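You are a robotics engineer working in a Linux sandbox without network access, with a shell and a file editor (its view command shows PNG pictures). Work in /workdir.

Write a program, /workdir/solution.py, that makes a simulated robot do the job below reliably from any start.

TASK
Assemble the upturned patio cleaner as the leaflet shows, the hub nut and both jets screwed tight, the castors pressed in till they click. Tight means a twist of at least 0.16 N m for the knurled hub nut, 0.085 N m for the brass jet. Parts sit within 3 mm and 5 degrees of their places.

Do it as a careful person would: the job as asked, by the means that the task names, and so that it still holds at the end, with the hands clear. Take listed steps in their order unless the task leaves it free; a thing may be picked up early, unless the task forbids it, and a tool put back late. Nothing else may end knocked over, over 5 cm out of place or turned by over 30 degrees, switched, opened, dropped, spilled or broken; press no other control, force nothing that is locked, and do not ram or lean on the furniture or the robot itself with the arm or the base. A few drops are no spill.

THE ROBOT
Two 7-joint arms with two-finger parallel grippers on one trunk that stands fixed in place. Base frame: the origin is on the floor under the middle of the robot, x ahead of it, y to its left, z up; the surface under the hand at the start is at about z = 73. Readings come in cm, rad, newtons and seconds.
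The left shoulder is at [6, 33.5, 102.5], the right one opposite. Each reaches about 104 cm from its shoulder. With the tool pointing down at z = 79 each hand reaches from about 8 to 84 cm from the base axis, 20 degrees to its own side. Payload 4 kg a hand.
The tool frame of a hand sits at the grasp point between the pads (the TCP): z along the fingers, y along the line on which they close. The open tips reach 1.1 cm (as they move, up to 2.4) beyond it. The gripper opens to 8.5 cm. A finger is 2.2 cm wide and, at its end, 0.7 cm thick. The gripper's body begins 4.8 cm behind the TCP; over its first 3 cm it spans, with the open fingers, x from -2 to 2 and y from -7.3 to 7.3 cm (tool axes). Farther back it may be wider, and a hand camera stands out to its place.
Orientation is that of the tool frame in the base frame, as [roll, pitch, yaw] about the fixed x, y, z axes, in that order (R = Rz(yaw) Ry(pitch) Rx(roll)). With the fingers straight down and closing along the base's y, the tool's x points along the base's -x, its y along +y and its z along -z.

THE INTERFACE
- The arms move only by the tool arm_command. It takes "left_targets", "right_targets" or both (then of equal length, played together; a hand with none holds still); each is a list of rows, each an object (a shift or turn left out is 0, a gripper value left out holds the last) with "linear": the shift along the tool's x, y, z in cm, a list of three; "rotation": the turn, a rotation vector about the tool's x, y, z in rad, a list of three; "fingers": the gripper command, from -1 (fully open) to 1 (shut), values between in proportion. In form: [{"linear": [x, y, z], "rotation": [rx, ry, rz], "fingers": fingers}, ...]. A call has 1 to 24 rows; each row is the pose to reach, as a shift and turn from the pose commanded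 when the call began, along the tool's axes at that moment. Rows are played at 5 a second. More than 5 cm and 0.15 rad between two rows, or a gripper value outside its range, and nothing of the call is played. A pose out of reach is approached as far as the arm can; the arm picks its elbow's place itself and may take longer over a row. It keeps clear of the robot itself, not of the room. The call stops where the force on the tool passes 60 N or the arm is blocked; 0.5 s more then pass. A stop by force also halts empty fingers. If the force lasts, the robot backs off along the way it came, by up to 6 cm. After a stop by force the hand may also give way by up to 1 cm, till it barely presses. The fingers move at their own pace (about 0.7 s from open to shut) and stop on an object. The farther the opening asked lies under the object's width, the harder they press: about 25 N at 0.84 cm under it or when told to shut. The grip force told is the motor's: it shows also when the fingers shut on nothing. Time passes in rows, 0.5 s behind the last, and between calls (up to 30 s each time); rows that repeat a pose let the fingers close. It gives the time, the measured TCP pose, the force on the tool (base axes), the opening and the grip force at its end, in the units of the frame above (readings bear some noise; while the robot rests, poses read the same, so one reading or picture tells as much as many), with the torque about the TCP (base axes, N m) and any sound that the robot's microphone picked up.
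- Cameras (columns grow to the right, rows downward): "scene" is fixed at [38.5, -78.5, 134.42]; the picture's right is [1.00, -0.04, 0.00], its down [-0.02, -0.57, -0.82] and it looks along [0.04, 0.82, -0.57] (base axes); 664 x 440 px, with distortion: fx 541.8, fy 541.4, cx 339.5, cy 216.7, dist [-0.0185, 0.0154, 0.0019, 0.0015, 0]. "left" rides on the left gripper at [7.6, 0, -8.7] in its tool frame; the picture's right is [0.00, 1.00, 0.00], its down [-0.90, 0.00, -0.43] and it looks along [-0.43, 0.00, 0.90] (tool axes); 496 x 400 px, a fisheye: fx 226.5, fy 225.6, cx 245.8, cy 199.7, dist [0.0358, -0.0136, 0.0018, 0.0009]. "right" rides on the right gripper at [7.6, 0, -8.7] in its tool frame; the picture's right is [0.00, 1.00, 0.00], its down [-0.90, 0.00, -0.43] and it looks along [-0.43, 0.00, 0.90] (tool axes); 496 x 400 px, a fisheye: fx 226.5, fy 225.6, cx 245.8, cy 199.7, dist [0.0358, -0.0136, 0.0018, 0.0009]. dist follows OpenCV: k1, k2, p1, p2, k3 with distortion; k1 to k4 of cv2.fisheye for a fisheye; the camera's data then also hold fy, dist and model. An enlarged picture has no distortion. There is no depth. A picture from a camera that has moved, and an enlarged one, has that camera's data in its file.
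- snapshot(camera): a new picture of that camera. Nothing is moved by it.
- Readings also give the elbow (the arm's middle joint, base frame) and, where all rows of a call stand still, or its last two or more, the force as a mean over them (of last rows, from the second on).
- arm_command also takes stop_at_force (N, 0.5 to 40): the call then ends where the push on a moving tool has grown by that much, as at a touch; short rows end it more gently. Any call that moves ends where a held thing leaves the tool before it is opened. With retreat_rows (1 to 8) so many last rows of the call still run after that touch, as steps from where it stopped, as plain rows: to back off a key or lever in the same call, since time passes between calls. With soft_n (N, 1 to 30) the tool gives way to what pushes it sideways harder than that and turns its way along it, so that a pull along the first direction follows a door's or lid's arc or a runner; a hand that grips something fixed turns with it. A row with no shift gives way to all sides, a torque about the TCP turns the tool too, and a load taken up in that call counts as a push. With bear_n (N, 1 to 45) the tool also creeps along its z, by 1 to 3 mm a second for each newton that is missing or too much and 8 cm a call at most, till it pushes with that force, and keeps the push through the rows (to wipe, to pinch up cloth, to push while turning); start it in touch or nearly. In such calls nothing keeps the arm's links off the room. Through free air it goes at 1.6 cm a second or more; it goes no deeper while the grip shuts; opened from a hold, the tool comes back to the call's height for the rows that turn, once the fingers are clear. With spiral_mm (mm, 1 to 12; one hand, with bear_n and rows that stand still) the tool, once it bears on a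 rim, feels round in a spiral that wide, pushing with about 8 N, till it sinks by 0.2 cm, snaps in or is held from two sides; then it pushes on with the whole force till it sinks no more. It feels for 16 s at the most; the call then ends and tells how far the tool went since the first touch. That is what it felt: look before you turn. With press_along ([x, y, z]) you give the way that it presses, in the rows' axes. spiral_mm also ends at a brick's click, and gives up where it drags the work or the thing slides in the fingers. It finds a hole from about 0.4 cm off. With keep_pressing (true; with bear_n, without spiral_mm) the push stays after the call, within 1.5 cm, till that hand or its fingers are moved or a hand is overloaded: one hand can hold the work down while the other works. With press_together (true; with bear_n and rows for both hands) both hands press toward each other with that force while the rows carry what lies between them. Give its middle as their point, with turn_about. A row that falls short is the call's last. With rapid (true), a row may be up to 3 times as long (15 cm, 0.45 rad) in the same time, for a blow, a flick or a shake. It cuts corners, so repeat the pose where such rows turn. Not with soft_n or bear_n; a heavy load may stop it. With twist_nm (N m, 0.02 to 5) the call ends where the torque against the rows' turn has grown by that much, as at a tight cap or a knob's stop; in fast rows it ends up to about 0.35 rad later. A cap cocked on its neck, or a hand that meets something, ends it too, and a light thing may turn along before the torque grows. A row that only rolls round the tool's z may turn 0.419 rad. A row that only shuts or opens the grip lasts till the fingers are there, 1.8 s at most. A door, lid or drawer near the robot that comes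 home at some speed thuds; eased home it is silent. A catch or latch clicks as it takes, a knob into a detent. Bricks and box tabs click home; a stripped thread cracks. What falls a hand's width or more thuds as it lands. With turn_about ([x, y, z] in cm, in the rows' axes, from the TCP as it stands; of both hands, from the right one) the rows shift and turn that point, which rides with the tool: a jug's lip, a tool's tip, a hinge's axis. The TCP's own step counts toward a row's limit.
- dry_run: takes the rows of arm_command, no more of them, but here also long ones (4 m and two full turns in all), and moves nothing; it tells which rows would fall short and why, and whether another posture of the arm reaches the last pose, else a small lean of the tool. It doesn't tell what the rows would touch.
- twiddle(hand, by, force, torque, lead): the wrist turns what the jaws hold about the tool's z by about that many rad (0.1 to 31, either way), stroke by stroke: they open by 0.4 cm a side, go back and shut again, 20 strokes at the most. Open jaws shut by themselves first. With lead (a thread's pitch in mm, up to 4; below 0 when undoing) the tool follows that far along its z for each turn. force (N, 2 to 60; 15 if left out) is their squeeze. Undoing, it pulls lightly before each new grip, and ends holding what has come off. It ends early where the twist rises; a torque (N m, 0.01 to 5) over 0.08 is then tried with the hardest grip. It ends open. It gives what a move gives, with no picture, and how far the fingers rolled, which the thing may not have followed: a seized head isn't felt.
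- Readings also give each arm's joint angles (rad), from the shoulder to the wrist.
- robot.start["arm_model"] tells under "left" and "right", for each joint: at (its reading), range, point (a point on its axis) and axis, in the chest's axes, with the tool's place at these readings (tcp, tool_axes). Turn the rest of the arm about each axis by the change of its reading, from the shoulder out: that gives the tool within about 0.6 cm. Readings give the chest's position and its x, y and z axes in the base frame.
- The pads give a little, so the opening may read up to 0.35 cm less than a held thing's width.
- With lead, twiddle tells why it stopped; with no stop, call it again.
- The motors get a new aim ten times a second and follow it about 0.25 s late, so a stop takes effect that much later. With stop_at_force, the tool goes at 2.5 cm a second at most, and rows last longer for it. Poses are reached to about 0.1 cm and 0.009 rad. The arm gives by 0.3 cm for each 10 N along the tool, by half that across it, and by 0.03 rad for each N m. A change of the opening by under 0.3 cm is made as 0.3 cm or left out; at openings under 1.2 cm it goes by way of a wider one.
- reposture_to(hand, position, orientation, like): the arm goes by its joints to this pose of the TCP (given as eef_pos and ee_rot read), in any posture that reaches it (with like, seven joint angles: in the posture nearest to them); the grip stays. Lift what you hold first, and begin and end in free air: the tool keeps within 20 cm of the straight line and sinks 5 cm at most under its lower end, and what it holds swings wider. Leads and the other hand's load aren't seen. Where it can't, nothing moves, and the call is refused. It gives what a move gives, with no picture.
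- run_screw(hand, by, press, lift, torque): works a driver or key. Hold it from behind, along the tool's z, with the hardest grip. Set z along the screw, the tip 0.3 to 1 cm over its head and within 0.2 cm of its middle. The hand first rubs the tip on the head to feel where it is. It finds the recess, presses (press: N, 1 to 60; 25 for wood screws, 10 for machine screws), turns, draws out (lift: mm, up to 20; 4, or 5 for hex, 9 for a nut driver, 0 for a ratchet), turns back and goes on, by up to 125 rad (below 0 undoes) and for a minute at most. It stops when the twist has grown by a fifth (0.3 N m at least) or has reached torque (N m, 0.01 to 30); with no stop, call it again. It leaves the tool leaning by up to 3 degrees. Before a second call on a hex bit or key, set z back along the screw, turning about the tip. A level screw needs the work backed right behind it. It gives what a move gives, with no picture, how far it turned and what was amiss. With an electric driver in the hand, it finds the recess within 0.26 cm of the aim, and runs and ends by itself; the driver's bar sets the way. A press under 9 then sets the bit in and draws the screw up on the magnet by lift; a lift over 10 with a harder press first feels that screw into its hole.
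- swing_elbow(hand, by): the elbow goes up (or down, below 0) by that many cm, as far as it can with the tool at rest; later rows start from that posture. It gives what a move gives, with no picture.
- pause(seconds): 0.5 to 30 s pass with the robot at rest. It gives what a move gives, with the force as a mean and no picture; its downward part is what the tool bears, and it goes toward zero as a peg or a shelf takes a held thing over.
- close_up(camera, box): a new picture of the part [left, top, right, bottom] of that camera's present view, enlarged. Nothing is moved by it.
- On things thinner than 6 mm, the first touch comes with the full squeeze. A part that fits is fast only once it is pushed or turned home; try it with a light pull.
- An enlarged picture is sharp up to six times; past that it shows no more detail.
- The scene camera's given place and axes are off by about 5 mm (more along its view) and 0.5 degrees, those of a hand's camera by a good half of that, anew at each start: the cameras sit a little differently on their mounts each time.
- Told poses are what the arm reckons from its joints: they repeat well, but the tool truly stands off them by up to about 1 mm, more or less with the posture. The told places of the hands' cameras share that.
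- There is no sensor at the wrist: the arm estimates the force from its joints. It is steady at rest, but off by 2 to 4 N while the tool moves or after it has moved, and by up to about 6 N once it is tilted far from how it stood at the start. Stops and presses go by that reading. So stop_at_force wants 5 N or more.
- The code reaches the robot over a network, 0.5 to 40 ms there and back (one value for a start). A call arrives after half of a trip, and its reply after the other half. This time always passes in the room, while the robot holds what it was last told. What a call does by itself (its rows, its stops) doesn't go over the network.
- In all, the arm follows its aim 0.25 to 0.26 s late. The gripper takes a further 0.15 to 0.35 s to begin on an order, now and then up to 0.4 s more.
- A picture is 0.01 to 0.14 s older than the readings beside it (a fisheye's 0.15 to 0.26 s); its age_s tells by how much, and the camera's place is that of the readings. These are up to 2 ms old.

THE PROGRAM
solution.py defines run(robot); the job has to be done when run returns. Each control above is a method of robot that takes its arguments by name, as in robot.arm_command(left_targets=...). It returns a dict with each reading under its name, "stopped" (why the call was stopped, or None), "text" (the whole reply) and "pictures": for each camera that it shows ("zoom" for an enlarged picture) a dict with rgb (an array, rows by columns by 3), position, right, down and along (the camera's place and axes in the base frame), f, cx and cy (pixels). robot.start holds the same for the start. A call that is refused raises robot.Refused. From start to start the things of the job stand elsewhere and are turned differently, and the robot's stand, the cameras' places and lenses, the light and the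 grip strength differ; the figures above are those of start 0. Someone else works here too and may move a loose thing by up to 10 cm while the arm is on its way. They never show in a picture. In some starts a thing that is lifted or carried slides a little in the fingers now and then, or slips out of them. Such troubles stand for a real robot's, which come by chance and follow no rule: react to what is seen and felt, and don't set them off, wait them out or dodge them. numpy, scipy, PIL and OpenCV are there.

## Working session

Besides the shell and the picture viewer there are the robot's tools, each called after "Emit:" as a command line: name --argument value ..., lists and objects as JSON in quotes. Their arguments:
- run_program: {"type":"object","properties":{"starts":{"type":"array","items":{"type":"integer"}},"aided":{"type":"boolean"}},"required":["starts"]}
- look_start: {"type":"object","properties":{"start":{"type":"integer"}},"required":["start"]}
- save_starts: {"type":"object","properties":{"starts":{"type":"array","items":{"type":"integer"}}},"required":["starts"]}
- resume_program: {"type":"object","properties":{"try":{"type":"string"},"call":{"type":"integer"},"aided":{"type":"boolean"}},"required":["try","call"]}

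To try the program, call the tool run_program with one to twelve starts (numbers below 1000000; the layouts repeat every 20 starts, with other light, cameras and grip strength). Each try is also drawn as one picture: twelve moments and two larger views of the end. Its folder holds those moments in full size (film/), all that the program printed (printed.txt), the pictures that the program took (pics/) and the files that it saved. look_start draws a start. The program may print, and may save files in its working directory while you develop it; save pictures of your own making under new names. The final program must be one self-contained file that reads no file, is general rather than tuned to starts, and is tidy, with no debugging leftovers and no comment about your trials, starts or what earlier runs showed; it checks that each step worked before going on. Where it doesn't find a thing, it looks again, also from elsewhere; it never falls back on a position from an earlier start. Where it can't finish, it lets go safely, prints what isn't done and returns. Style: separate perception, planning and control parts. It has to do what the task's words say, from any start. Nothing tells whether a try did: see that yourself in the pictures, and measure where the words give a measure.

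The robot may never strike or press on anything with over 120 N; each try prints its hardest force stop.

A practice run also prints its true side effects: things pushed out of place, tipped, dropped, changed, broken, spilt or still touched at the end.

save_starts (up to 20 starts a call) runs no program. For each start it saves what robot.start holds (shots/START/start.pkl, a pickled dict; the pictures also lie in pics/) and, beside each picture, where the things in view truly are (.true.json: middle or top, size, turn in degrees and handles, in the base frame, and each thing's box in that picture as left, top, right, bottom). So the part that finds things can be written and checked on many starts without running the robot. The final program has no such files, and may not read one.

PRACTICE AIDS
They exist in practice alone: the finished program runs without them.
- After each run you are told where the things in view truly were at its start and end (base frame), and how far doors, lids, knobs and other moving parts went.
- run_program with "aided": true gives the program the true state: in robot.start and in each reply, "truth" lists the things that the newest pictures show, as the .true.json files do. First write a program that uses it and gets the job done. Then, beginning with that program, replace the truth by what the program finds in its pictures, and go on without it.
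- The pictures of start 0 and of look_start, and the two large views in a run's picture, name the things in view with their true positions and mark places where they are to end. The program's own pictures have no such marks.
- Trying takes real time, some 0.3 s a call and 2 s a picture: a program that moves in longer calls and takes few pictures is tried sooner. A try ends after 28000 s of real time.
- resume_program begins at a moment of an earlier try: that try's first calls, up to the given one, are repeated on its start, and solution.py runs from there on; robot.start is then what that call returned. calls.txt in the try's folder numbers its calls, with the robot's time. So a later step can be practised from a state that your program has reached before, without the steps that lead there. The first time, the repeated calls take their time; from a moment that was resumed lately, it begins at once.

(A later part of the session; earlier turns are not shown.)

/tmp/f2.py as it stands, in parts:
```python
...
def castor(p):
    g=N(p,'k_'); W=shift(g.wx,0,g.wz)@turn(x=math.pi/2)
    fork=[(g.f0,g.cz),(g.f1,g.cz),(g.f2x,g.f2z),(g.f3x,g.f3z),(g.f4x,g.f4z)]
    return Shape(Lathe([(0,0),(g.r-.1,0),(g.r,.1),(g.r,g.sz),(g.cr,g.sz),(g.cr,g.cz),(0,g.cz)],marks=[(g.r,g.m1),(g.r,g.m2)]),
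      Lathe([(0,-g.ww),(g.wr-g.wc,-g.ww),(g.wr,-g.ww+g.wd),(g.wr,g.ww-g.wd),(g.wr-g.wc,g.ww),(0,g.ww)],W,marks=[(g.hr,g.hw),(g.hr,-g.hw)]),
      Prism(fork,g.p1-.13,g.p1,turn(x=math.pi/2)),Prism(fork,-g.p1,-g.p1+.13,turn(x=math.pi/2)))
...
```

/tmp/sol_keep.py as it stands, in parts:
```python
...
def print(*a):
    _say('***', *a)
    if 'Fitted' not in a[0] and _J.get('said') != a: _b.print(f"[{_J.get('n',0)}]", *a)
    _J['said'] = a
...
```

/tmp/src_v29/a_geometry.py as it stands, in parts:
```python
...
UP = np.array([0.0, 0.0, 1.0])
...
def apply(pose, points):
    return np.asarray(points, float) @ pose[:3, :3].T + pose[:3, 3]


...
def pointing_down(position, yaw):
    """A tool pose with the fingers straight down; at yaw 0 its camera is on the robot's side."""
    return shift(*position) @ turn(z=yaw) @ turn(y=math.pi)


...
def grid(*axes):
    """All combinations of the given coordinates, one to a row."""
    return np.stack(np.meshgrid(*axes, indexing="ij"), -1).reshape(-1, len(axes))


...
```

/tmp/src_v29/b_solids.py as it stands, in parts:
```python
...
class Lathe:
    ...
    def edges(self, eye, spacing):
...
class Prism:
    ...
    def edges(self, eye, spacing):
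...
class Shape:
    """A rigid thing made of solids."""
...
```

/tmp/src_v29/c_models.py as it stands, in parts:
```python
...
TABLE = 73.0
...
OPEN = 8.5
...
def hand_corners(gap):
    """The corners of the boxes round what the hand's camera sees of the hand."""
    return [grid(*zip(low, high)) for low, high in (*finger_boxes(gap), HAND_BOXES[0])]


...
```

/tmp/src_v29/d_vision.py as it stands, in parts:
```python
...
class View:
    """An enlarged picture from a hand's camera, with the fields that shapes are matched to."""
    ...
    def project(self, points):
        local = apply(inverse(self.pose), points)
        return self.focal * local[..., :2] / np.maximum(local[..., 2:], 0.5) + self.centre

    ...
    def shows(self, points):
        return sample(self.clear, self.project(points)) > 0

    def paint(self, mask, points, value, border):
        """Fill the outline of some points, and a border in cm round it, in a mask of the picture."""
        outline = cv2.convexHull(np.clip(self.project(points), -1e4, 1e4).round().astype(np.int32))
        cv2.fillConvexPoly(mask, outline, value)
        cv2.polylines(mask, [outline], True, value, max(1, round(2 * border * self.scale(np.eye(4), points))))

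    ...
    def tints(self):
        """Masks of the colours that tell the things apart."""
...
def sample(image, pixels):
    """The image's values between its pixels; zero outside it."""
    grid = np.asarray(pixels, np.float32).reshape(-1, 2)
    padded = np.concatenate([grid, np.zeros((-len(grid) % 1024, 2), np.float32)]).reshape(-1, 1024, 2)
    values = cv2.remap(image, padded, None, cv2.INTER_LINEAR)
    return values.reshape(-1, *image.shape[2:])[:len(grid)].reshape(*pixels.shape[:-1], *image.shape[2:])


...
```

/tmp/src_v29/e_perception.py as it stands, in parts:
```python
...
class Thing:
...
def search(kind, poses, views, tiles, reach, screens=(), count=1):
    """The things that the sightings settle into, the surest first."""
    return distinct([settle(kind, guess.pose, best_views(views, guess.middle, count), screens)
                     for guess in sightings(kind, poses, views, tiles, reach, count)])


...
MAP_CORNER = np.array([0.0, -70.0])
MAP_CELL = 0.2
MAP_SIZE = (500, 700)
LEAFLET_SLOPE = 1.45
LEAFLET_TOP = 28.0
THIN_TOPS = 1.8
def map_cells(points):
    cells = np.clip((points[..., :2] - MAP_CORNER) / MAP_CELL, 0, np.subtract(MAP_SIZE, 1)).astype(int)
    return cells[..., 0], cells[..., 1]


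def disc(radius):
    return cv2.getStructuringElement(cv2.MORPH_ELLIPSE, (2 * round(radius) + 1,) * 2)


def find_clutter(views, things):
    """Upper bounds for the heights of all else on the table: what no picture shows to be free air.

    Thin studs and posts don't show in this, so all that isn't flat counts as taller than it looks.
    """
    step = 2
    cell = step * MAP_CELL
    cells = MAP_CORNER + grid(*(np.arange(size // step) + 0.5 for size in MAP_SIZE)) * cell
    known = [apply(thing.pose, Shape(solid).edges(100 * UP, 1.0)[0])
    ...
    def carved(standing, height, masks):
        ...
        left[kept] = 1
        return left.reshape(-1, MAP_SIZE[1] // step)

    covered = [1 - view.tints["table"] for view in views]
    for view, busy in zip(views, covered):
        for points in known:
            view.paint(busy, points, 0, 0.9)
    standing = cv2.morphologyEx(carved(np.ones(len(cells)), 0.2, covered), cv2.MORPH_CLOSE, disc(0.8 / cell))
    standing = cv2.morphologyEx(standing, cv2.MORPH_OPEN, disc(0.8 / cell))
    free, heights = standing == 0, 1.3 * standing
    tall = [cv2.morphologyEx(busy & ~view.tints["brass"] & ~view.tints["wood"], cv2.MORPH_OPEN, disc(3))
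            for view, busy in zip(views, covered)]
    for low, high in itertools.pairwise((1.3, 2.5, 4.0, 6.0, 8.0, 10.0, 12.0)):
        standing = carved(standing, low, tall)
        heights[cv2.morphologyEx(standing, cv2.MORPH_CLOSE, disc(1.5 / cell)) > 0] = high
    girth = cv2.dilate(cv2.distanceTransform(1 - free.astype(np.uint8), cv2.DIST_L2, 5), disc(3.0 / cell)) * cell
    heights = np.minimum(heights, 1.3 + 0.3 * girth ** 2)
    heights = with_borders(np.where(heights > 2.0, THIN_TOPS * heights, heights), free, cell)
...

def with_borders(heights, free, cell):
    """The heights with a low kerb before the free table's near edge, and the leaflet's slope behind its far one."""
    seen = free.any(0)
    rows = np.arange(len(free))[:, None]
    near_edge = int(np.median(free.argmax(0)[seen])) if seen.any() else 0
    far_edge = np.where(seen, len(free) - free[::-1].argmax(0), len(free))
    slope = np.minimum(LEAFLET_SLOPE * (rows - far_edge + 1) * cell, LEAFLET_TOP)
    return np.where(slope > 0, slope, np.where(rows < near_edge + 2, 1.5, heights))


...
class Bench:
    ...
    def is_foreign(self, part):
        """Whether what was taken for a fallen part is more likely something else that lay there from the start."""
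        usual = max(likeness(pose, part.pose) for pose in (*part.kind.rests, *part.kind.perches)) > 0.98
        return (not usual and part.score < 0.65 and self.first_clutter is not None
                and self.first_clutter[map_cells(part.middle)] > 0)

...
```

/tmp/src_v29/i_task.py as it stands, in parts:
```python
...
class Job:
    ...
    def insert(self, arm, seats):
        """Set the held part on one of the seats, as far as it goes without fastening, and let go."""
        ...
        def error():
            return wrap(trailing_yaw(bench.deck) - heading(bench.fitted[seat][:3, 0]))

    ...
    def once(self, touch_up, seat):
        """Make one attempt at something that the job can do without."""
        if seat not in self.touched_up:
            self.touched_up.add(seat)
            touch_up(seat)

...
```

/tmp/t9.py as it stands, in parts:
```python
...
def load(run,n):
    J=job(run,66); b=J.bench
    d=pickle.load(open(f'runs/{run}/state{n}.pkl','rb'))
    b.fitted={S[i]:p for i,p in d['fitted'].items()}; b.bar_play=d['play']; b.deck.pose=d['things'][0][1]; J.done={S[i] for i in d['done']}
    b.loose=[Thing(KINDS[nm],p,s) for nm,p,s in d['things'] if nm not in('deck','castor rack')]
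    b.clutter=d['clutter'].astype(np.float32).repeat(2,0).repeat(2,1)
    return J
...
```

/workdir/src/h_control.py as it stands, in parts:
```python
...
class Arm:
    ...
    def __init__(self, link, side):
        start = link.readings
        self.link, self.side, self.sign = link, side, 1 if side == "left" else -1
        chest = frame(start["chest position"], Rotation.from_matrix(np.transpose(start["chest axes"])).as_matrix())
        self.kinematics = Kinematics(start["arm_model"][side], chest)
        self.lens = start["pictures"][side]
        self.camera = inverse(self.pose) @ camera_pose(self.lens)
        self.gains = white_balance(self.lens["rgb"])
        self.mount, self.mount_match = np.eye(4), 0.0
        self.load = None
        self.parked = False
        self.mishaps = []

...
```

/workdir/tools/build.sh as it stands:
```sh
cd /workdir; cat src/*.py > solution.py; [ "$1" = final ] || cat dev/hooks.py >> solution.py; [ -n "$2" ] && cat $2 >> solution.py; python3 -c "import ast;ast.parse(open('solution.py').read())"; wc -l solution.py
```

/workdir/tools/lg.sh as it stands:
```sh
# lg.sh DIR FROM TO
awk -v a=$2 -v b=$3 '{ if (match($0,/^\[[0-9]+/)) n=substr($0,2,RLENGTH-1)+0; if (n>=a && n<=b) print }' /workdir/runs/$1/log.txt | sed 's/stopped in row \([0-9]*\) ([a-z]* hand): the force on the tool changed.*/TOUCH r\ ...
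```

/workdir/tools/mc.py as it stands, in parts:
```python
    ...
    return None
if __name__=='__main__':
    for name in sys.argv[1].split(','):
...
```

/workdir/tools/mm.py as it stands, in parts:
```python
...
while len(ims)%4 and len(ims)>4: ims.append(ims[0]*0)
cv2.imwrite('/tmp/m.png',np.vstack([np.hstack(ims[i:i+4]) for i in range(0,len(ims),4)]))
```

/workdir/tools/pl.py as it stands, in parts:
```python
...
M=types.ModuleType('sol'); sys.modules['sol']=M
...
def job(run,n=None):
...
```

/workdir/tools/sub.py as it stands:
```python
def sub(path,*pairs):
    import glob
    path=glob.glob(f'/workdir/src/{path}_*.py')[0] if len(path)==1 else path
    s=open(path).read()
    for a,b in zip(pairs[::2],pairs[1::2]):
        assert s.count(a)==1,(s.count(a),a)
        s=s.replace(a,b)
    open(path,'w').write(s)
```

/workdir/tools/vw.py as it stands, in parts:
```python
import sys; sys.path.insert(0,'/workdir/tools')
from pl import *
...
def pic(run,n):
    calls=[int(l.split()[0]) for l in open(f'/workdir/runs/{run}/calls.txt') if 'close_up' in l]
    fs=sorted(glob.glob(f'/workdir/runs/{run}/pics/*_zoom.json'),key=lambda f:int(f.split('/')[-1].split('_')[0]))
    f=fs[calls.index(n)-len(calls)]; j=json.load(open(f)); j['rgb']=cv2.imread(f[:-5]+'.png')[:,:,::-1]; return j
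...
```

```bash
cd /workdir && cat > /tmp/t16.py <<'E'
import sys; sys.path.insert(0,'/workdir/tools')
from vw import *
def wides(run,J):
    out=[]
    fs=sorted(glob.glob(f'/workdir/runs/{run}/pics/*_zoom.json'),key=lambda f:int(f.split('/')[-1].split('_')[0]))
    for f in fs[:60]:
        j=json.load(open(f))
        if j['f']<450 and j['position'][2]>104 and j['along'][2]<-.95 and len(out)<8:
            j['rgb']=cv2.imread(f[:-5]+'.png')[:,:,::-1]; a=J.arms[0 if j['position'][1]>0 else 1]
            T=pointing_down((j['position'][0]-7.6,j['position'][1],98),math.pi)
            out.append(View(j,a.mount,[apply(T,c) for c in hand_corners(OPEN)],a.gains))
    return out
if __name__=='__main__':
    ims=[]
    src=open('/workdir/src/e_perception.py').read(); i=src.index('def find_clutter'); k=src.index('    free, heights = standing == 0')
    body=src[i:k].replace('def find_clutter','def fc').replace('    standing = cv2.morphologyEx(standing, cv2.MORPH_OPEN','    raw=carved(np.ones(len(cells)), 0.2, covered); raw2=carved(np.ones(len(cells)), 0.7, covered)\n    standing = cv2.morphologyEx(standing, cv2.MORPH_OPEN')+'    return raw,raw2,standing\n'
    exec(body,M.__dict__)
    for run in sys.argv[1:]:
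        J=job(run); V=wides(run,J); raw,raw2,st=M.fc(V,J.bench.things)
        im=np.dstack([st,raw2,raw])*255
        ims.append(cv2.resize(np.ascontiguousarray(im[30:205][::-1,::-1][:,20:-30]),None,fx=2.5,fy=2.5,interpolation=0))
    cv2.imwrite('/tmp/m.png',np.vstack([np.hstack(ims[i:i+2]) for i in range(0,len(ims),2)]))
E
python3 /tmp/t16.py 049_start163 049_start161 049_start157 049_start160
```

```text
(no output)
```

View /tmp/m.png

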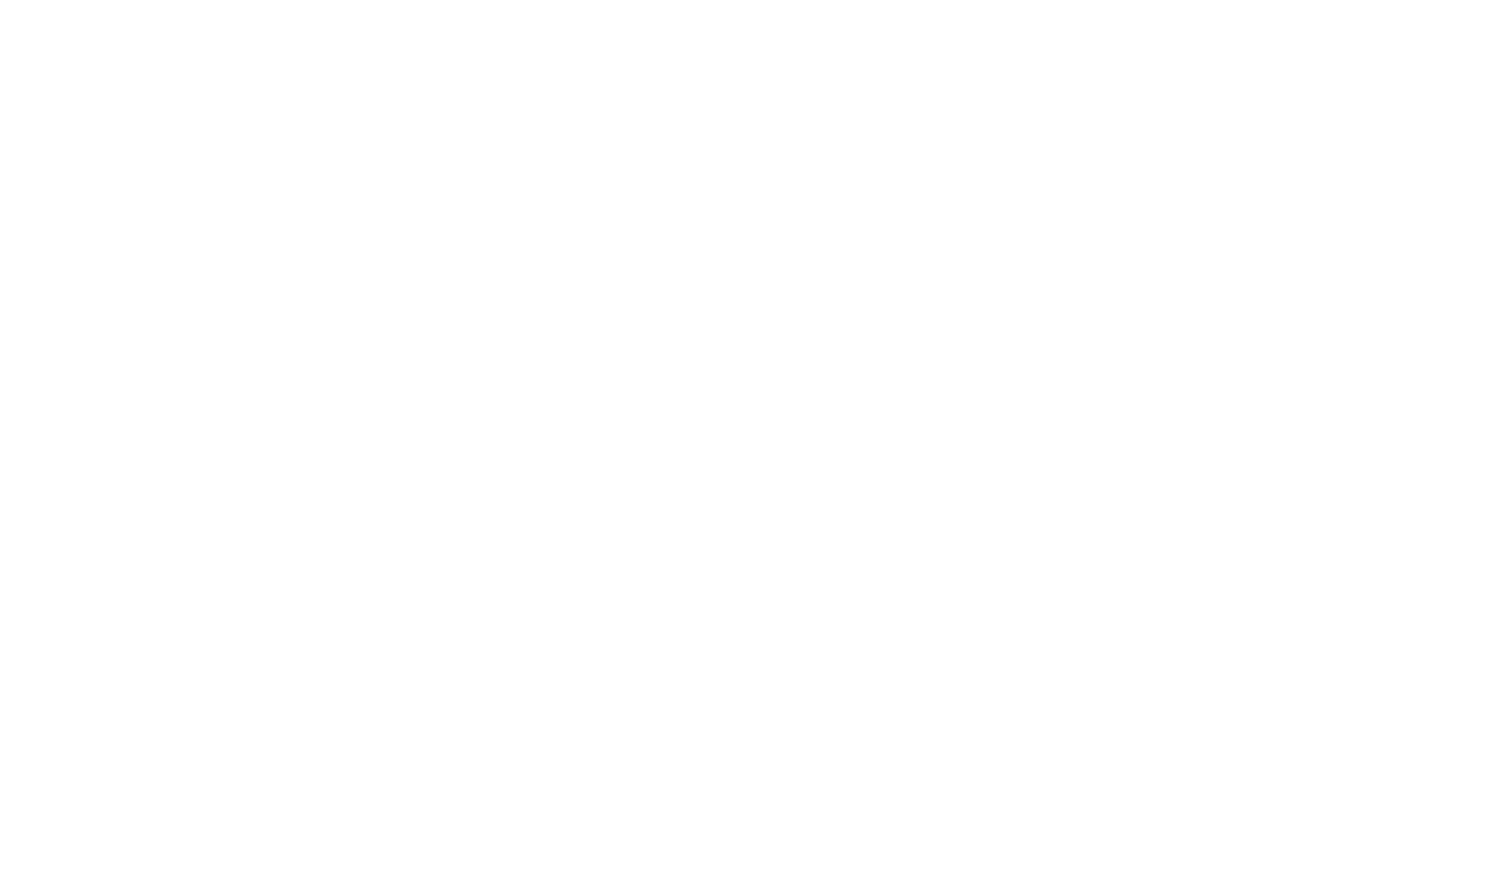

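```bash
cd /workdir && python3 - <<'E'
import glob,json
fs=sorted(glob.glob('runs/049_start163/pics/*_zoom.json'),key=lambda f:int(f.split('/')[-1].split('_')[0]))
for f in fs[:9]:
    j=json.load(open(f)); print(f[-14:],j['f'],j['position'],j['along'])
E
```

```text
/008_zoom.json 935.9 [35.04, 30.95, 106.68] [-0.4283, 0.0014, -0.9037]
/009_zoom.json 949.9 [35.04, 30.95, 106.68] [-0.4283, 0.0014, -0.9037]
/010_zoom.json 326.5 [35.04, 30.95, 106.69] [-0.4282, 0.0014, -0.9037]
/011_zoom.json 846.7 [35.04, 30.95, 106.69] [-0.4282, 0.0014, -0.9037]
/012_zoom.json 844.2 [35.04, 30.95, 106.69] [-0.4282, 0.0014, -0.9037]
/013_zoom.json 556.8 [35.04, 30.95, 106.69] [-0.4282, 0.0014, -0.9037]
/014_zoom.json 554.4 [35.04, 30.95, 106.69] [-0.4282, 0.0014, -0.9037]
/017_zoom.json 324.7 [59.06, 30.96, 106.59] [-0.4303, 0.0021, -0.9027]
/018_zoom.json 844.2 [59.05, 30.96, 106.6] [-0.4303, 0.0021, -0.9027]
```

```bash
cd /workdir && sed -i "s/ and j\['along'\]\[2\]<-.95//; s/j\['f'\]<450/j['f']<400/" /tmp/t16.py && python3 /tmp/t16.py 049_start163 049_start161 049_start157 049_start160
```

```text
(no output)
```

View /tmp/m.png

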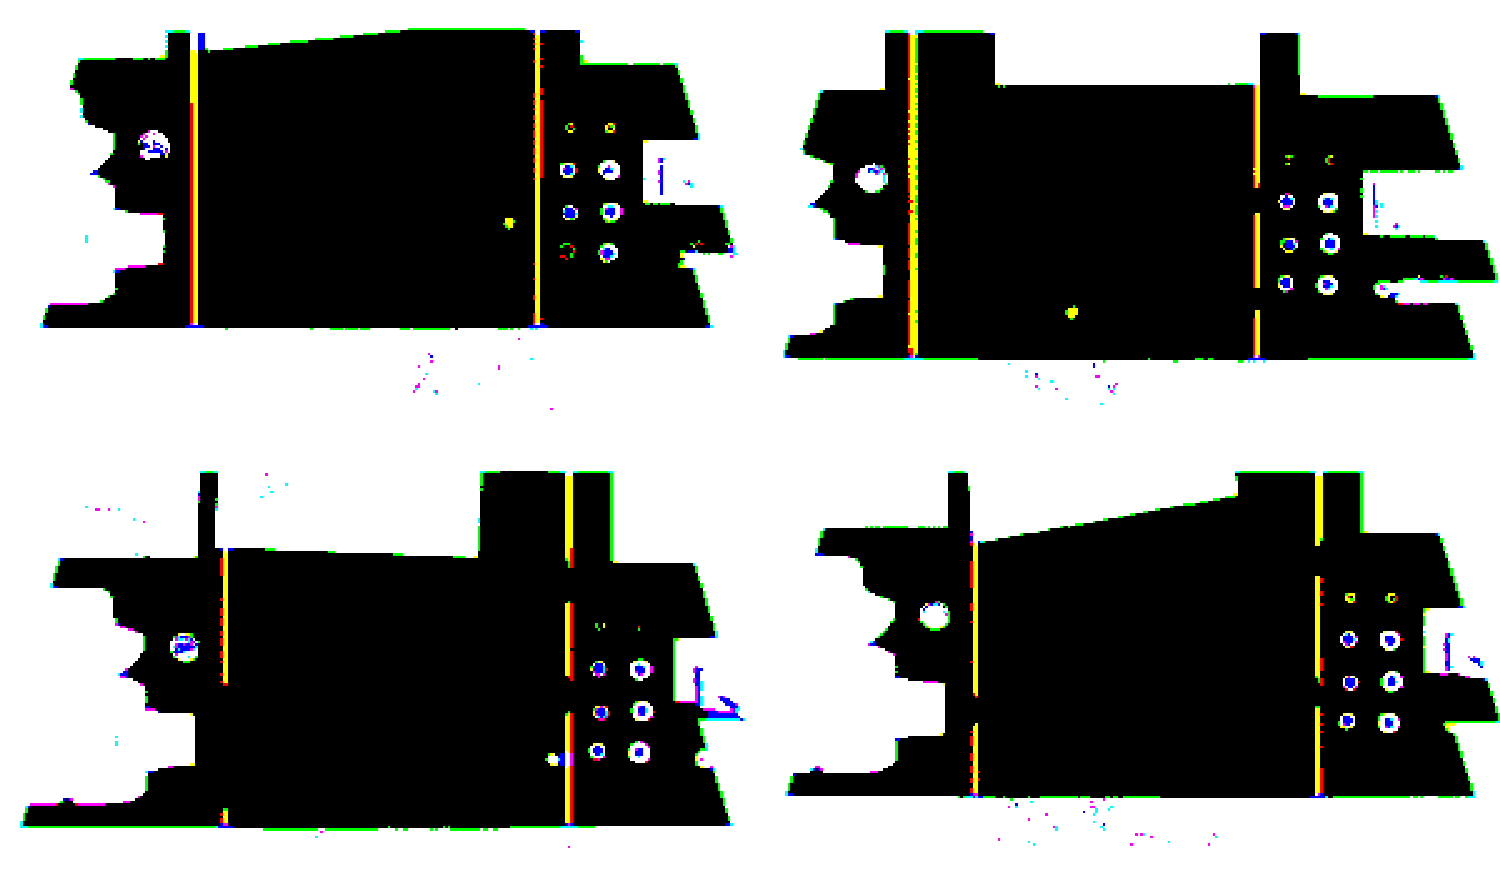

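```bash
cd /workdir && python3 - <<'E'
s=open('src/e_perception.py').read()
i=s.index('def find_clutter'); k=s.index('def with_borders')
s=s[:i]+'''def carved(views, masks, standing, height):
    """Those of the map's standing cells where, at this height, no picture shows a gap in its mask."""
    cells = MAP_CORNER + grid(*(np.arange(size) + 0.5 for size in standing.shape)) * CLUTTER_CELL
    kept = np.flatnonzero(standing)
    for view, busy in zip(views, masks):
        points = np.c_[cells[kept], np.full(len(kept), TABLE + height)]
        kept = kept[~view.shows(points) | (sample(busy, view.project(points)) > 0)]
    left = np.zeros(standing.size, np.uint8)
    left[kept] = 1
    return left.reshape(standing.shape)


def find_specks(views, covered, standing):
    """Heights for what is too slim to count as standing: small things, and long flat ones such as tape."""
    specks = carved(views, [cv2.dilate(busy, disc(2)) for busy in covered], 1 - cv2.dilate(standing, disc(2)), 0.5)
    _, labels, boxes, _ = cv2.connectedComponentsWithStats(specks)
    return specks * np.where(boxes[:, 2:4].max(1) * CLUTTER_CELL > 3.0, 0.05, 1.3)[labels]


def find_clutter(views, things):
    """Upper bounds for the heights of all else on the table: what no picture shows to be free air.

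    Thin studs and posts don't show in this, so all that isn't flat counts as taller than it looks.
    """
    cell, step = CLUTTER_CELL, round(CLUTTER_CELL / MAP_CELL)
    known = [apply(thing.pose, Shape(solid).edges(100 * UP, 1.0)[0])
             for thing in things for solid in thing.kind.shape.solids]
    covered = [1 - view.tints["table"] for view in views]
    for view, busy in zip(views, covered):
        for points in known:
            view.paint(busy, points, 0, 0.9)
    standing = carved(views, covered, np.ones(np.floor_divide(MAP_SIZE, step)), 0.2)
    for operation in (cv2.MORPH_CLOSE, cv2.MORPH_OPEN):
        standing = cv2.morphologyEx(standing, operation, disc(0.8 / cell))
    free, heights = standing == 0, 1.3 * standing + find_specks(views, covered, standing)
    tall = [cv2.morphologyEx(busy & ~view.tints["brass"] & ~view.tints["wood"], cv2.MORPH_OPEN, disc(3))
            for view, busy in zip(views, covered)]
    for low, high in itertools.pairwise((1.3, 2.5, 4.0, 6.0, 8.0, 10.0, 12.0)):
        standing = carved(views, tall, standing, low)
        heights[cv2.morphologyEx(standing, cv2.MORPH_CLOSE, disc(1.5 / cell)) > 0] = high
    girth = cv2.dilate(cv2.distanceTransform(1 - free.astype(np.uint8), cv2.DIST_L2, 5), disc(3.0 / cell)) * cell
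    heights = np.minimum(heights, 1.3 + 0.3 * girth ** 2)
    heights = with_borders(np.where(heights > 2.0, THIN_TOPS * heights, heights), free)
    return heights.repeat(step, 0).repeat(step, 1).astype(np.float32)


'''+s[k:]
open('src/e_perception.py','w').write(s)
import sys; sys.path.insert(0,'tools')
from sub import sub
sub('e','def with_borders(heights, free, cell):','def with_borders(heights, free):','(rows - far_edge + 1) * cell,','(rows - far_edge + 1) * CLUTTER_CELL,','MAP_SIZE = (500, 700)\n','MAP_SIZE = (500, 700)\nCLUTTER_CELL = 0.4\n',
'self.first_clutter[map_cells(part.middle)] > 0)','self.first_clutter[map_cells(part.middle)] > 1.0)')
E
cat > /tmp/t17.py <<'E'
exec(open('/tmp/t16.py').read().split("if __name__")[0])
ims=[]
for run in sys.argv[1:]:
    J=job(run); V=wides(run,J); c=find_clutter(V,J.bench.things)[::2,::2]
    im=np.dstack([(c>2.0)*255,np.where(c>1,np.clip(255-c*8,0,255),0),(c>0)*255]).astype(np.uint8)
    ims.append(cv2.resize(np.ascontiguousarray(im[35:205][::-1,::-1][:,40:-50]),None,fx=1.45,fy=1.45,interpolation=0))
cv2.imwrite('/tmp/m.png',np.vstack([np.hstack(ims[i:i+4]) for i in range(0,len(ims),4)]))
E
python3 /tmp/t17.py $(cd runs; ls -d 049_start* 046_start13[2-7])
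```

```text
(no output)
```

View /tmp/m.png

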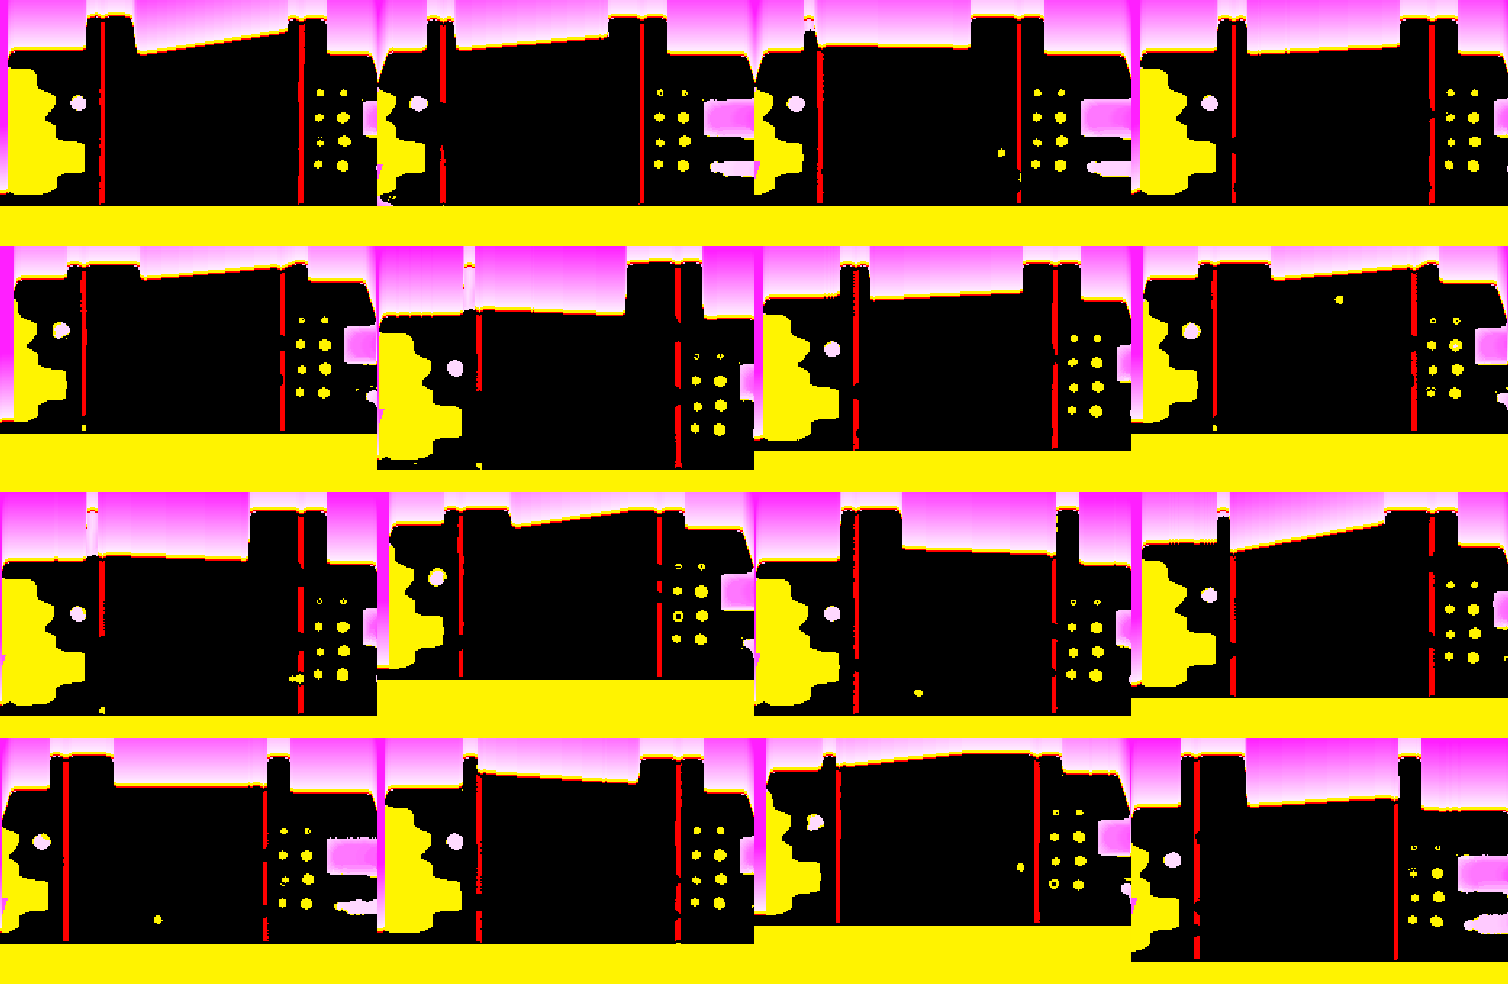

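```bash
cd /workdir && grep -E "TRUE castor|stance castor|Fitted: castor|Setback|bear_n" runs/046_start134/log.txt | sed -E 's/ [0-9]+s c[0-9]+\]/]/; s/ +/ /g' | awk -F'[][]' '$2>590' | cut -c1-110 | tail -42
```

```text
[668] stance castor [-0.08 -0.01 -0.16] lean 0.007 yaw 0 s0.72
[668] *** Fitted: castor
[685] TRUE castor [ 43. -16.1 74. ] 61.0 tilt 92
[714] TRUE castor [37.1 -1.6 77. ] -165.0 tilt 0
[718] stance castor [ 0.04 -0.01 -0.02] lean 0.005 yaw -74 s0.73
[726] stance castor [-0.02 -0.02 -0. ] lean 0.007 yaw -75 s0.67
[731] TRUE castor [37.3 -1.9 77. ] -128.0 tilt 0
[732] TRUE castor [37.7 -2. 77. ] -91.0 tilt 0
[737] stance castor [0.02 0.04 0.03] lean 0.003 yaw -3 s0.58
[741] stance castor [ 0.04 0.06 -0.01] lean 0.005 yaw -3 s0.60
[751] stance castor [0.05 0.07 0.03] lean 0.004 yaw 5 s0.60
[755] stance castor [0.05 0.06 0.03] lean 0.004 yaw 4 s0.60
[765] stance castor [ 0.05 -0. -0.02] lean 0.002 yaw 14 s0.62
[772] stance castor [-0.01 -0.06 0.09] lean 0.008 yaw 13 s0.72
[776] arm_command {'bear_n': 30.0} [37.9, -1.9, 82.24] F [-6.6, -6.1, 29.1] gap 0.0 heard: snap
[782] stance castor [-0.01 -0.04 -0.08] lean 0.005 yaw 13 s0.70
[782] *** Fitted: castor
[803] TRUE castor [ 33.1 -15.1 74. ] 30.0 tilt 92
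[838] arm_command {'bear_n': 9.0} [36.92, 19.66, 79.6] F [-6.5, -1.1, 8.3] gap 3.0 
[839] TRUE castor [38.2 19. 77. ] 74.0 tilt 0
[843] stance castor [ 0.02 -0.02 0.09] lean 0.007 yaw 165 s0.77
[848] stance castor [-0.07 -0.06 -0.07] lean 0.009 yaw 165 s0.61
[853] TRUE castor [38.6 18.3 77. ] -8.0 tilt 0
[854] TRUE castor [38. 17.8 77. ] -88.0 tilt 0
[859] stance castor [0.07 0. 0.05] lean 0.005 yaw 3 s0.65
[863] stance castor [ 0.05 -0.02 0.03] lean 0.003 yaw 3 s0.66
[873] stance castor [0.06 0.03 0.08] lean 0.004 yaw -0 s0.62
[878] stance castor [0.08 0.07 0.02] lean 0.008 yaw -0 s0.66
[882] arm_command {'bear_n': 30.0} [38.07, 17.94, 82.23] F [-6.6, -10.1, 31.1] gap 0.0 heard: snap
[888] stance castor [ 0.04 0.03 -0.09] lean 0.006 yaw -0 s0.67
[888] *** Fitted: castor
[909] TRUE castor [61. 25. 74.] -119.0 tilt 92
[944] TRUE castor [58.5 18. 77. ] -1.0 tilt 0
[948] stance castor [ 0.01 -0.03 0.09] lean 0.006 yaw 91 s0.83
[954] stance castor [ 0.05 0.03 -0.06] lean 0.002 yaw 90 s0.63
[959] TRUE castor [58.3 17.5 77. ] -47.0 tilt 0
[960] TRUE castor [57.8 17.3 77. ] -92.0 tilt 1
[965] stance castor [ 0. -0.02 -0.08] lean 0.013 yaw -1 s0.62
[970] stance castor [ 0.04 0.03 -0.1 ] lean 0.010 yaw -1 s0.68
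[974] arm_command {'bear_n': 30.0} [57.89, 17.3, 82.16] F [-10.5, 3.2, 31.3] gap 0.0 heard: snap
[980] stance castor [ 0.07 0.02 -0.23] lean 0.012 yaw -1 s0.67
[980] *** Fitted: castor
```

```bash
cd /workdir && cat > /tmp/sw.py <<'E'
import re,glob,numpy as np,collections
seqs=[]
for f in sorted(glob.glob('runs/0[34]*_start*/log.txt')):
    if int(f[5:8])<37: continue
    cur=[];last=None
    for l in open(f):
        m=re.search(r'^\[(\d+).*stance castor.*yaw (-?\d+)',l)
        if m: cur.append((int(m[1]),int(m[2])))
        if 'CHOOSE' in l: cur=[]
        if 'Fitted: castor' in l and cur: seqs.append((f[5:17],cur)); cur=[]
w=lambda y:(y+90)%180-90
first=[];multi=[]
for r,c in seqs:
    ys=[y for _,y in c]
    if len(c)>=5: first.append(w(ys[2]))
    if len(c)>=7: multi.append((r[9:],[w(y) for y in ys[2::2]]))
print(len(seqs),'first-round error',sorted(collections.Counter(first).items()))
print(multi)
print('final',sorted(collections.Counter(w(c[-1][1]) for r,c in seqs).items()))
E
python3 /tmp/sw.py
```

```text
166 first-round error [(-31, 1), (-8, 1), (-6, 1), (-5, 1), (-3, 1), (-2, 3), (-1, 11), (0, 103), (1, 22), (2, 5), (3, 2), (4, 2), (5, 2), (6, 1), (11, 1), (40, 1), (42, 1), (74, 1)]
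[('101', [74, 68, 1, 0]), ('101', [4, -1, -1]), ('101', [4, 0, 0]), ('106', [11, 0, 0]), ('123', [42, 0, 0]), ('125', [6, 0, 0]), ('126', [-6, 1, 0]), ('134', [-3, 5, 14, 13]), ('134', [3, 0, 0]), ('135', [5, 0, 0]), ('137', [-31, 0, -1]), ('154', [5, 0, 0]), ('158', [40, 0, 0]), ('160', [-5, 0, 0]), ('163', [3, 0, 0]), ('163', [-8, 0, 0])]
final [(-59, 1), (-2, 4), (-1, 23), (0, 112), (1, 20), (2, 3), (3, 2), (13, 1)]
```

```bash
cd /workdir && cat >> /tmp/sw.py <<'E'
print([(r,c) for r,c in seqs if abs(w(c[-1][1]))>4])
E
python3 /tmp/sw.py | tail -1
```

```text
[('040_start115', [(569, -60), (573, -60), (583, -59)]), ('046_start134', [(718, -74), (726, -75), (737, -3), (741, -3), (751, 5), (755, 4), (765, 14), (772, 13), (782, 13)])]
```

```bash
cd /workdir && sh tools/lg.sh 040_start115 560 590 170 | grep -v " seat s"
```

```text
[560] held s0.84 [ 0. -0.02 -0.03 0. 0. -0. ] gap [2.96]
[564] release [ 0.04 -0.04 0.07] F [-2.6, -0.1, 1.5]
[569] stance castor [-0.04 -0.04 0.19] lean 0.005 yaw -60 s0.75
[573] stance castor [-0.01 -0.04 0.13] lean 0.003 yaw -60 s0.77
[576] {'sf': 6.0} [55.8, -12.86, 82.31] F [-1.2, -0.6, 0.4] gap 0.0 TOUCH r8
[577] {'bear_n': 30.0} [55.87, -12.83, 82.17] F [-10.6, -5.5, 30.6] gap 0.0 heard: snap
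[583] stance castor [ 0. -0.01 0.03] lean 0.003 yaw -59 s0.77
[583] *** Fitted: castor
[583] CHOOSE castor [42.13 17.17 73.93] right cost 2.89 w3.00 grasp 0.83 spare 1.4 pick tilt 55u camyaw -50 place tilt 38d camyaw 160 [38.31 8.87 73.95] seat
[589] part castor s0.87 lean 92 [42.07 17.21 73.99] [-0.06 0.04 0.06 0.01 0.01 0.01]
```

```bash
cd /workdir && grep -n "def swivel" -A22 runs/040_start115/solution.py | grep -n "error\|return\|range"; python3 - <<'E'
import sys; sys.path.insert(0,'tools')
from sub import sub
sub('i','''        for _ in range(3):
            if abs(error()) < 0.05:''','''        for _ in range(5):
            if abs(error()) < 0.06:''',
'''    def once(self, touch_up, seat):
        """Make one attempt at something that the job can do without."""
        if seat not in self.touched_up:
            self.touched_up.add(seat)
            touch_up(seat)
''','''    def attempt(self, touch_up, seat):
        """Make a further attempt at something that the job can do without, unless two were made."""
        if self.touched_up.count(seat) < 2:
            self.touched_up.append(seat)
            touch_up(seat)
''','self.touched_up = set()','self.touched_up = []','self.once(self.centre_bar','self.attempt(self.centre_bar','self.once(self.swivel','self.attempt(self.swivel')
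E
grep -n "attempt" src/i_task.py
```

```text
7:2400-            return pointing_down(pose[:3, 3] + (WHEEL[2, 3] + 0.7 + tip_depth(width)) * UP, heading(pose[:3, 0]) + yaw)
9:2402-        def error():
10:2403-            return wrap(trailing_yaw(bench.deck) - heading(bench.fitted[seat][:3, 0]))
12:2405-        for _ in range(3):
13:2406-            if abs(error()) < 0.05:
14:2407-                return
17:2410-            start, sweep = tool(side * math.pi), error()
238:        for attempt in range(6):
248:            if attempt < 2 or not is_near(part.pose @ move.grasp.tool, aimed, 0.3, 0.1):
350:        for attempts_left in (2, 1, 0):
358:            if not (attempts_left and seat.kind is JET and self.has_swung(arm, seat)):
483:    def attempt(self, touch_up, seat):
484:        """Make a further attempt at something that the job can do without, unless two were made."""
513:                self.attempt(self.centre_bar, STEPS[2][0])
515:            self.attempt(self.swivel, seat)
```

```bash
cd /workdir && sed -n 2405,2412p runs/040_start115/solution.py; grep -n "swivel" runs/040_start115/solution.py; grep -n "def once" -A8 runs/040_start115/solution.py; cat runs/040_start115/printed.txt | tail -5; sh tools/lg.sh 040_start115 500 560 150 | grep -E "CHOOSE|Setb|Fitted"
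```

```text
        for _ in range(3):
            if abs(error()) < 0.05:
                return
            arm, side = self.come_over(seat, [tool(0.0), tool(math.pi)], width + 1.2)
            self.inspect(arm, seat)
            start, sweep = tool(side * math.pi), error()
            room = arm.kinematics.limits[6] - arm.joints[6]
            sweep = np.clip(sweep, 0.15 - room[1], -0.15 - room[0])
2394:    def swivel(self, seat):
2500:            self.once(self.swivel, seat)
2468:    def once(self, touch_up, seat):
2469-        """Make one attempt at something that the job can do without."""
2470-        if seat not in self.touched_up:
2471-            self.touched_up.add(seat)
2472-            touch_up(seat)
2473-
2474-    def advance(self, step):
2475-        """Do the next piece of work on one of the leaflet's steps."""
2476-        started = [seat for seat in step if seat in self.bench.fitted and seat not in self.done]
[1243] Setback: the castor doesn't sit right
[1290] Setback: the castor isn't on its seat
[1372] Setback: the castor's seat can't be made out
[1670] Setback: the left hand was stopped: stopped in row 2 (left hand): the force on the tool changed by as much as was asked; the commanded pose now lies on the row's line, as far along as the tool got
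[1681] Not done: castor, castor, castor
[501] CHOOSE castor [ 30.63 -24.35 73.92] right cost 2.48 w3.00 grasp 0.68 spare 1.4 pick tilt 55u camyaw 85 place tilt 37d camyaw -50 [ 56.35 -12.5 7
[540] *** Setback: the castor doesn't sit right
[540] CHOOSE castor [ 55.92 -12.91 77.98] right cost 0.42 w3.00 grasp 0.00 spare 1.4 pick tilt 2d camyaw -63 place tilt 2d camyaw -35 [ 56.3 -12.62 73
```

```bash
cd /workdir && python3 - <<'E'
import sys; sys.path.insert(0,'tools')
from sub import sub
sub('i','''    def attempt(self, touch_up, seat):
        """Make a further attempt at something that the job can do without, unless two were made."""
        if self.touched_up.count(seat) < 2:
            self.touched_up.append(seat)
            touch_up(seat)
''','''    def touch_up(self, action, seat):
        """Do something to a fitted part that the job can do without, unless it was tried twice."""
        self.touch_ups[seat] = self.touch_ups.get(seat, 0) + 1
        if self.touch_ups[seat] <= 2:
            action(seat)
''','self.touched_up = []','self.touch_ups = {}','self.attempt(self.centre_bar','self.touch_up(self.centre_bar','self.attempt(self.swivel','self.touch_up(self.swivel',
'''            self.clicks_before[seat] = self.link.clicks
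            self.seen.discard(seat)
''','''            self.clicks_before[seat], self.touch_ups[seat] = self.link.clicks, 0
            self.seen.discard(seat)
''')
E
sh tools/build.sh && python3 tools/lint.py | head -4; rm -rf /tmp/src_v30 && cp -r src /tmp/src_v30
```

```text
2768 solution.py
unused arg edges eye
unused arg edges eye
['# Geometry', '# Solids', "# What the things look like (cm; z runs up from each part's lowest face as it is fitted)", '# Perception: matching shapes to pictures', '# Perception: finding the things', '# Planning', '# Control', '# The job', '    # Getting about', '    # Looking', '    # Handling', '    # The steps']
```

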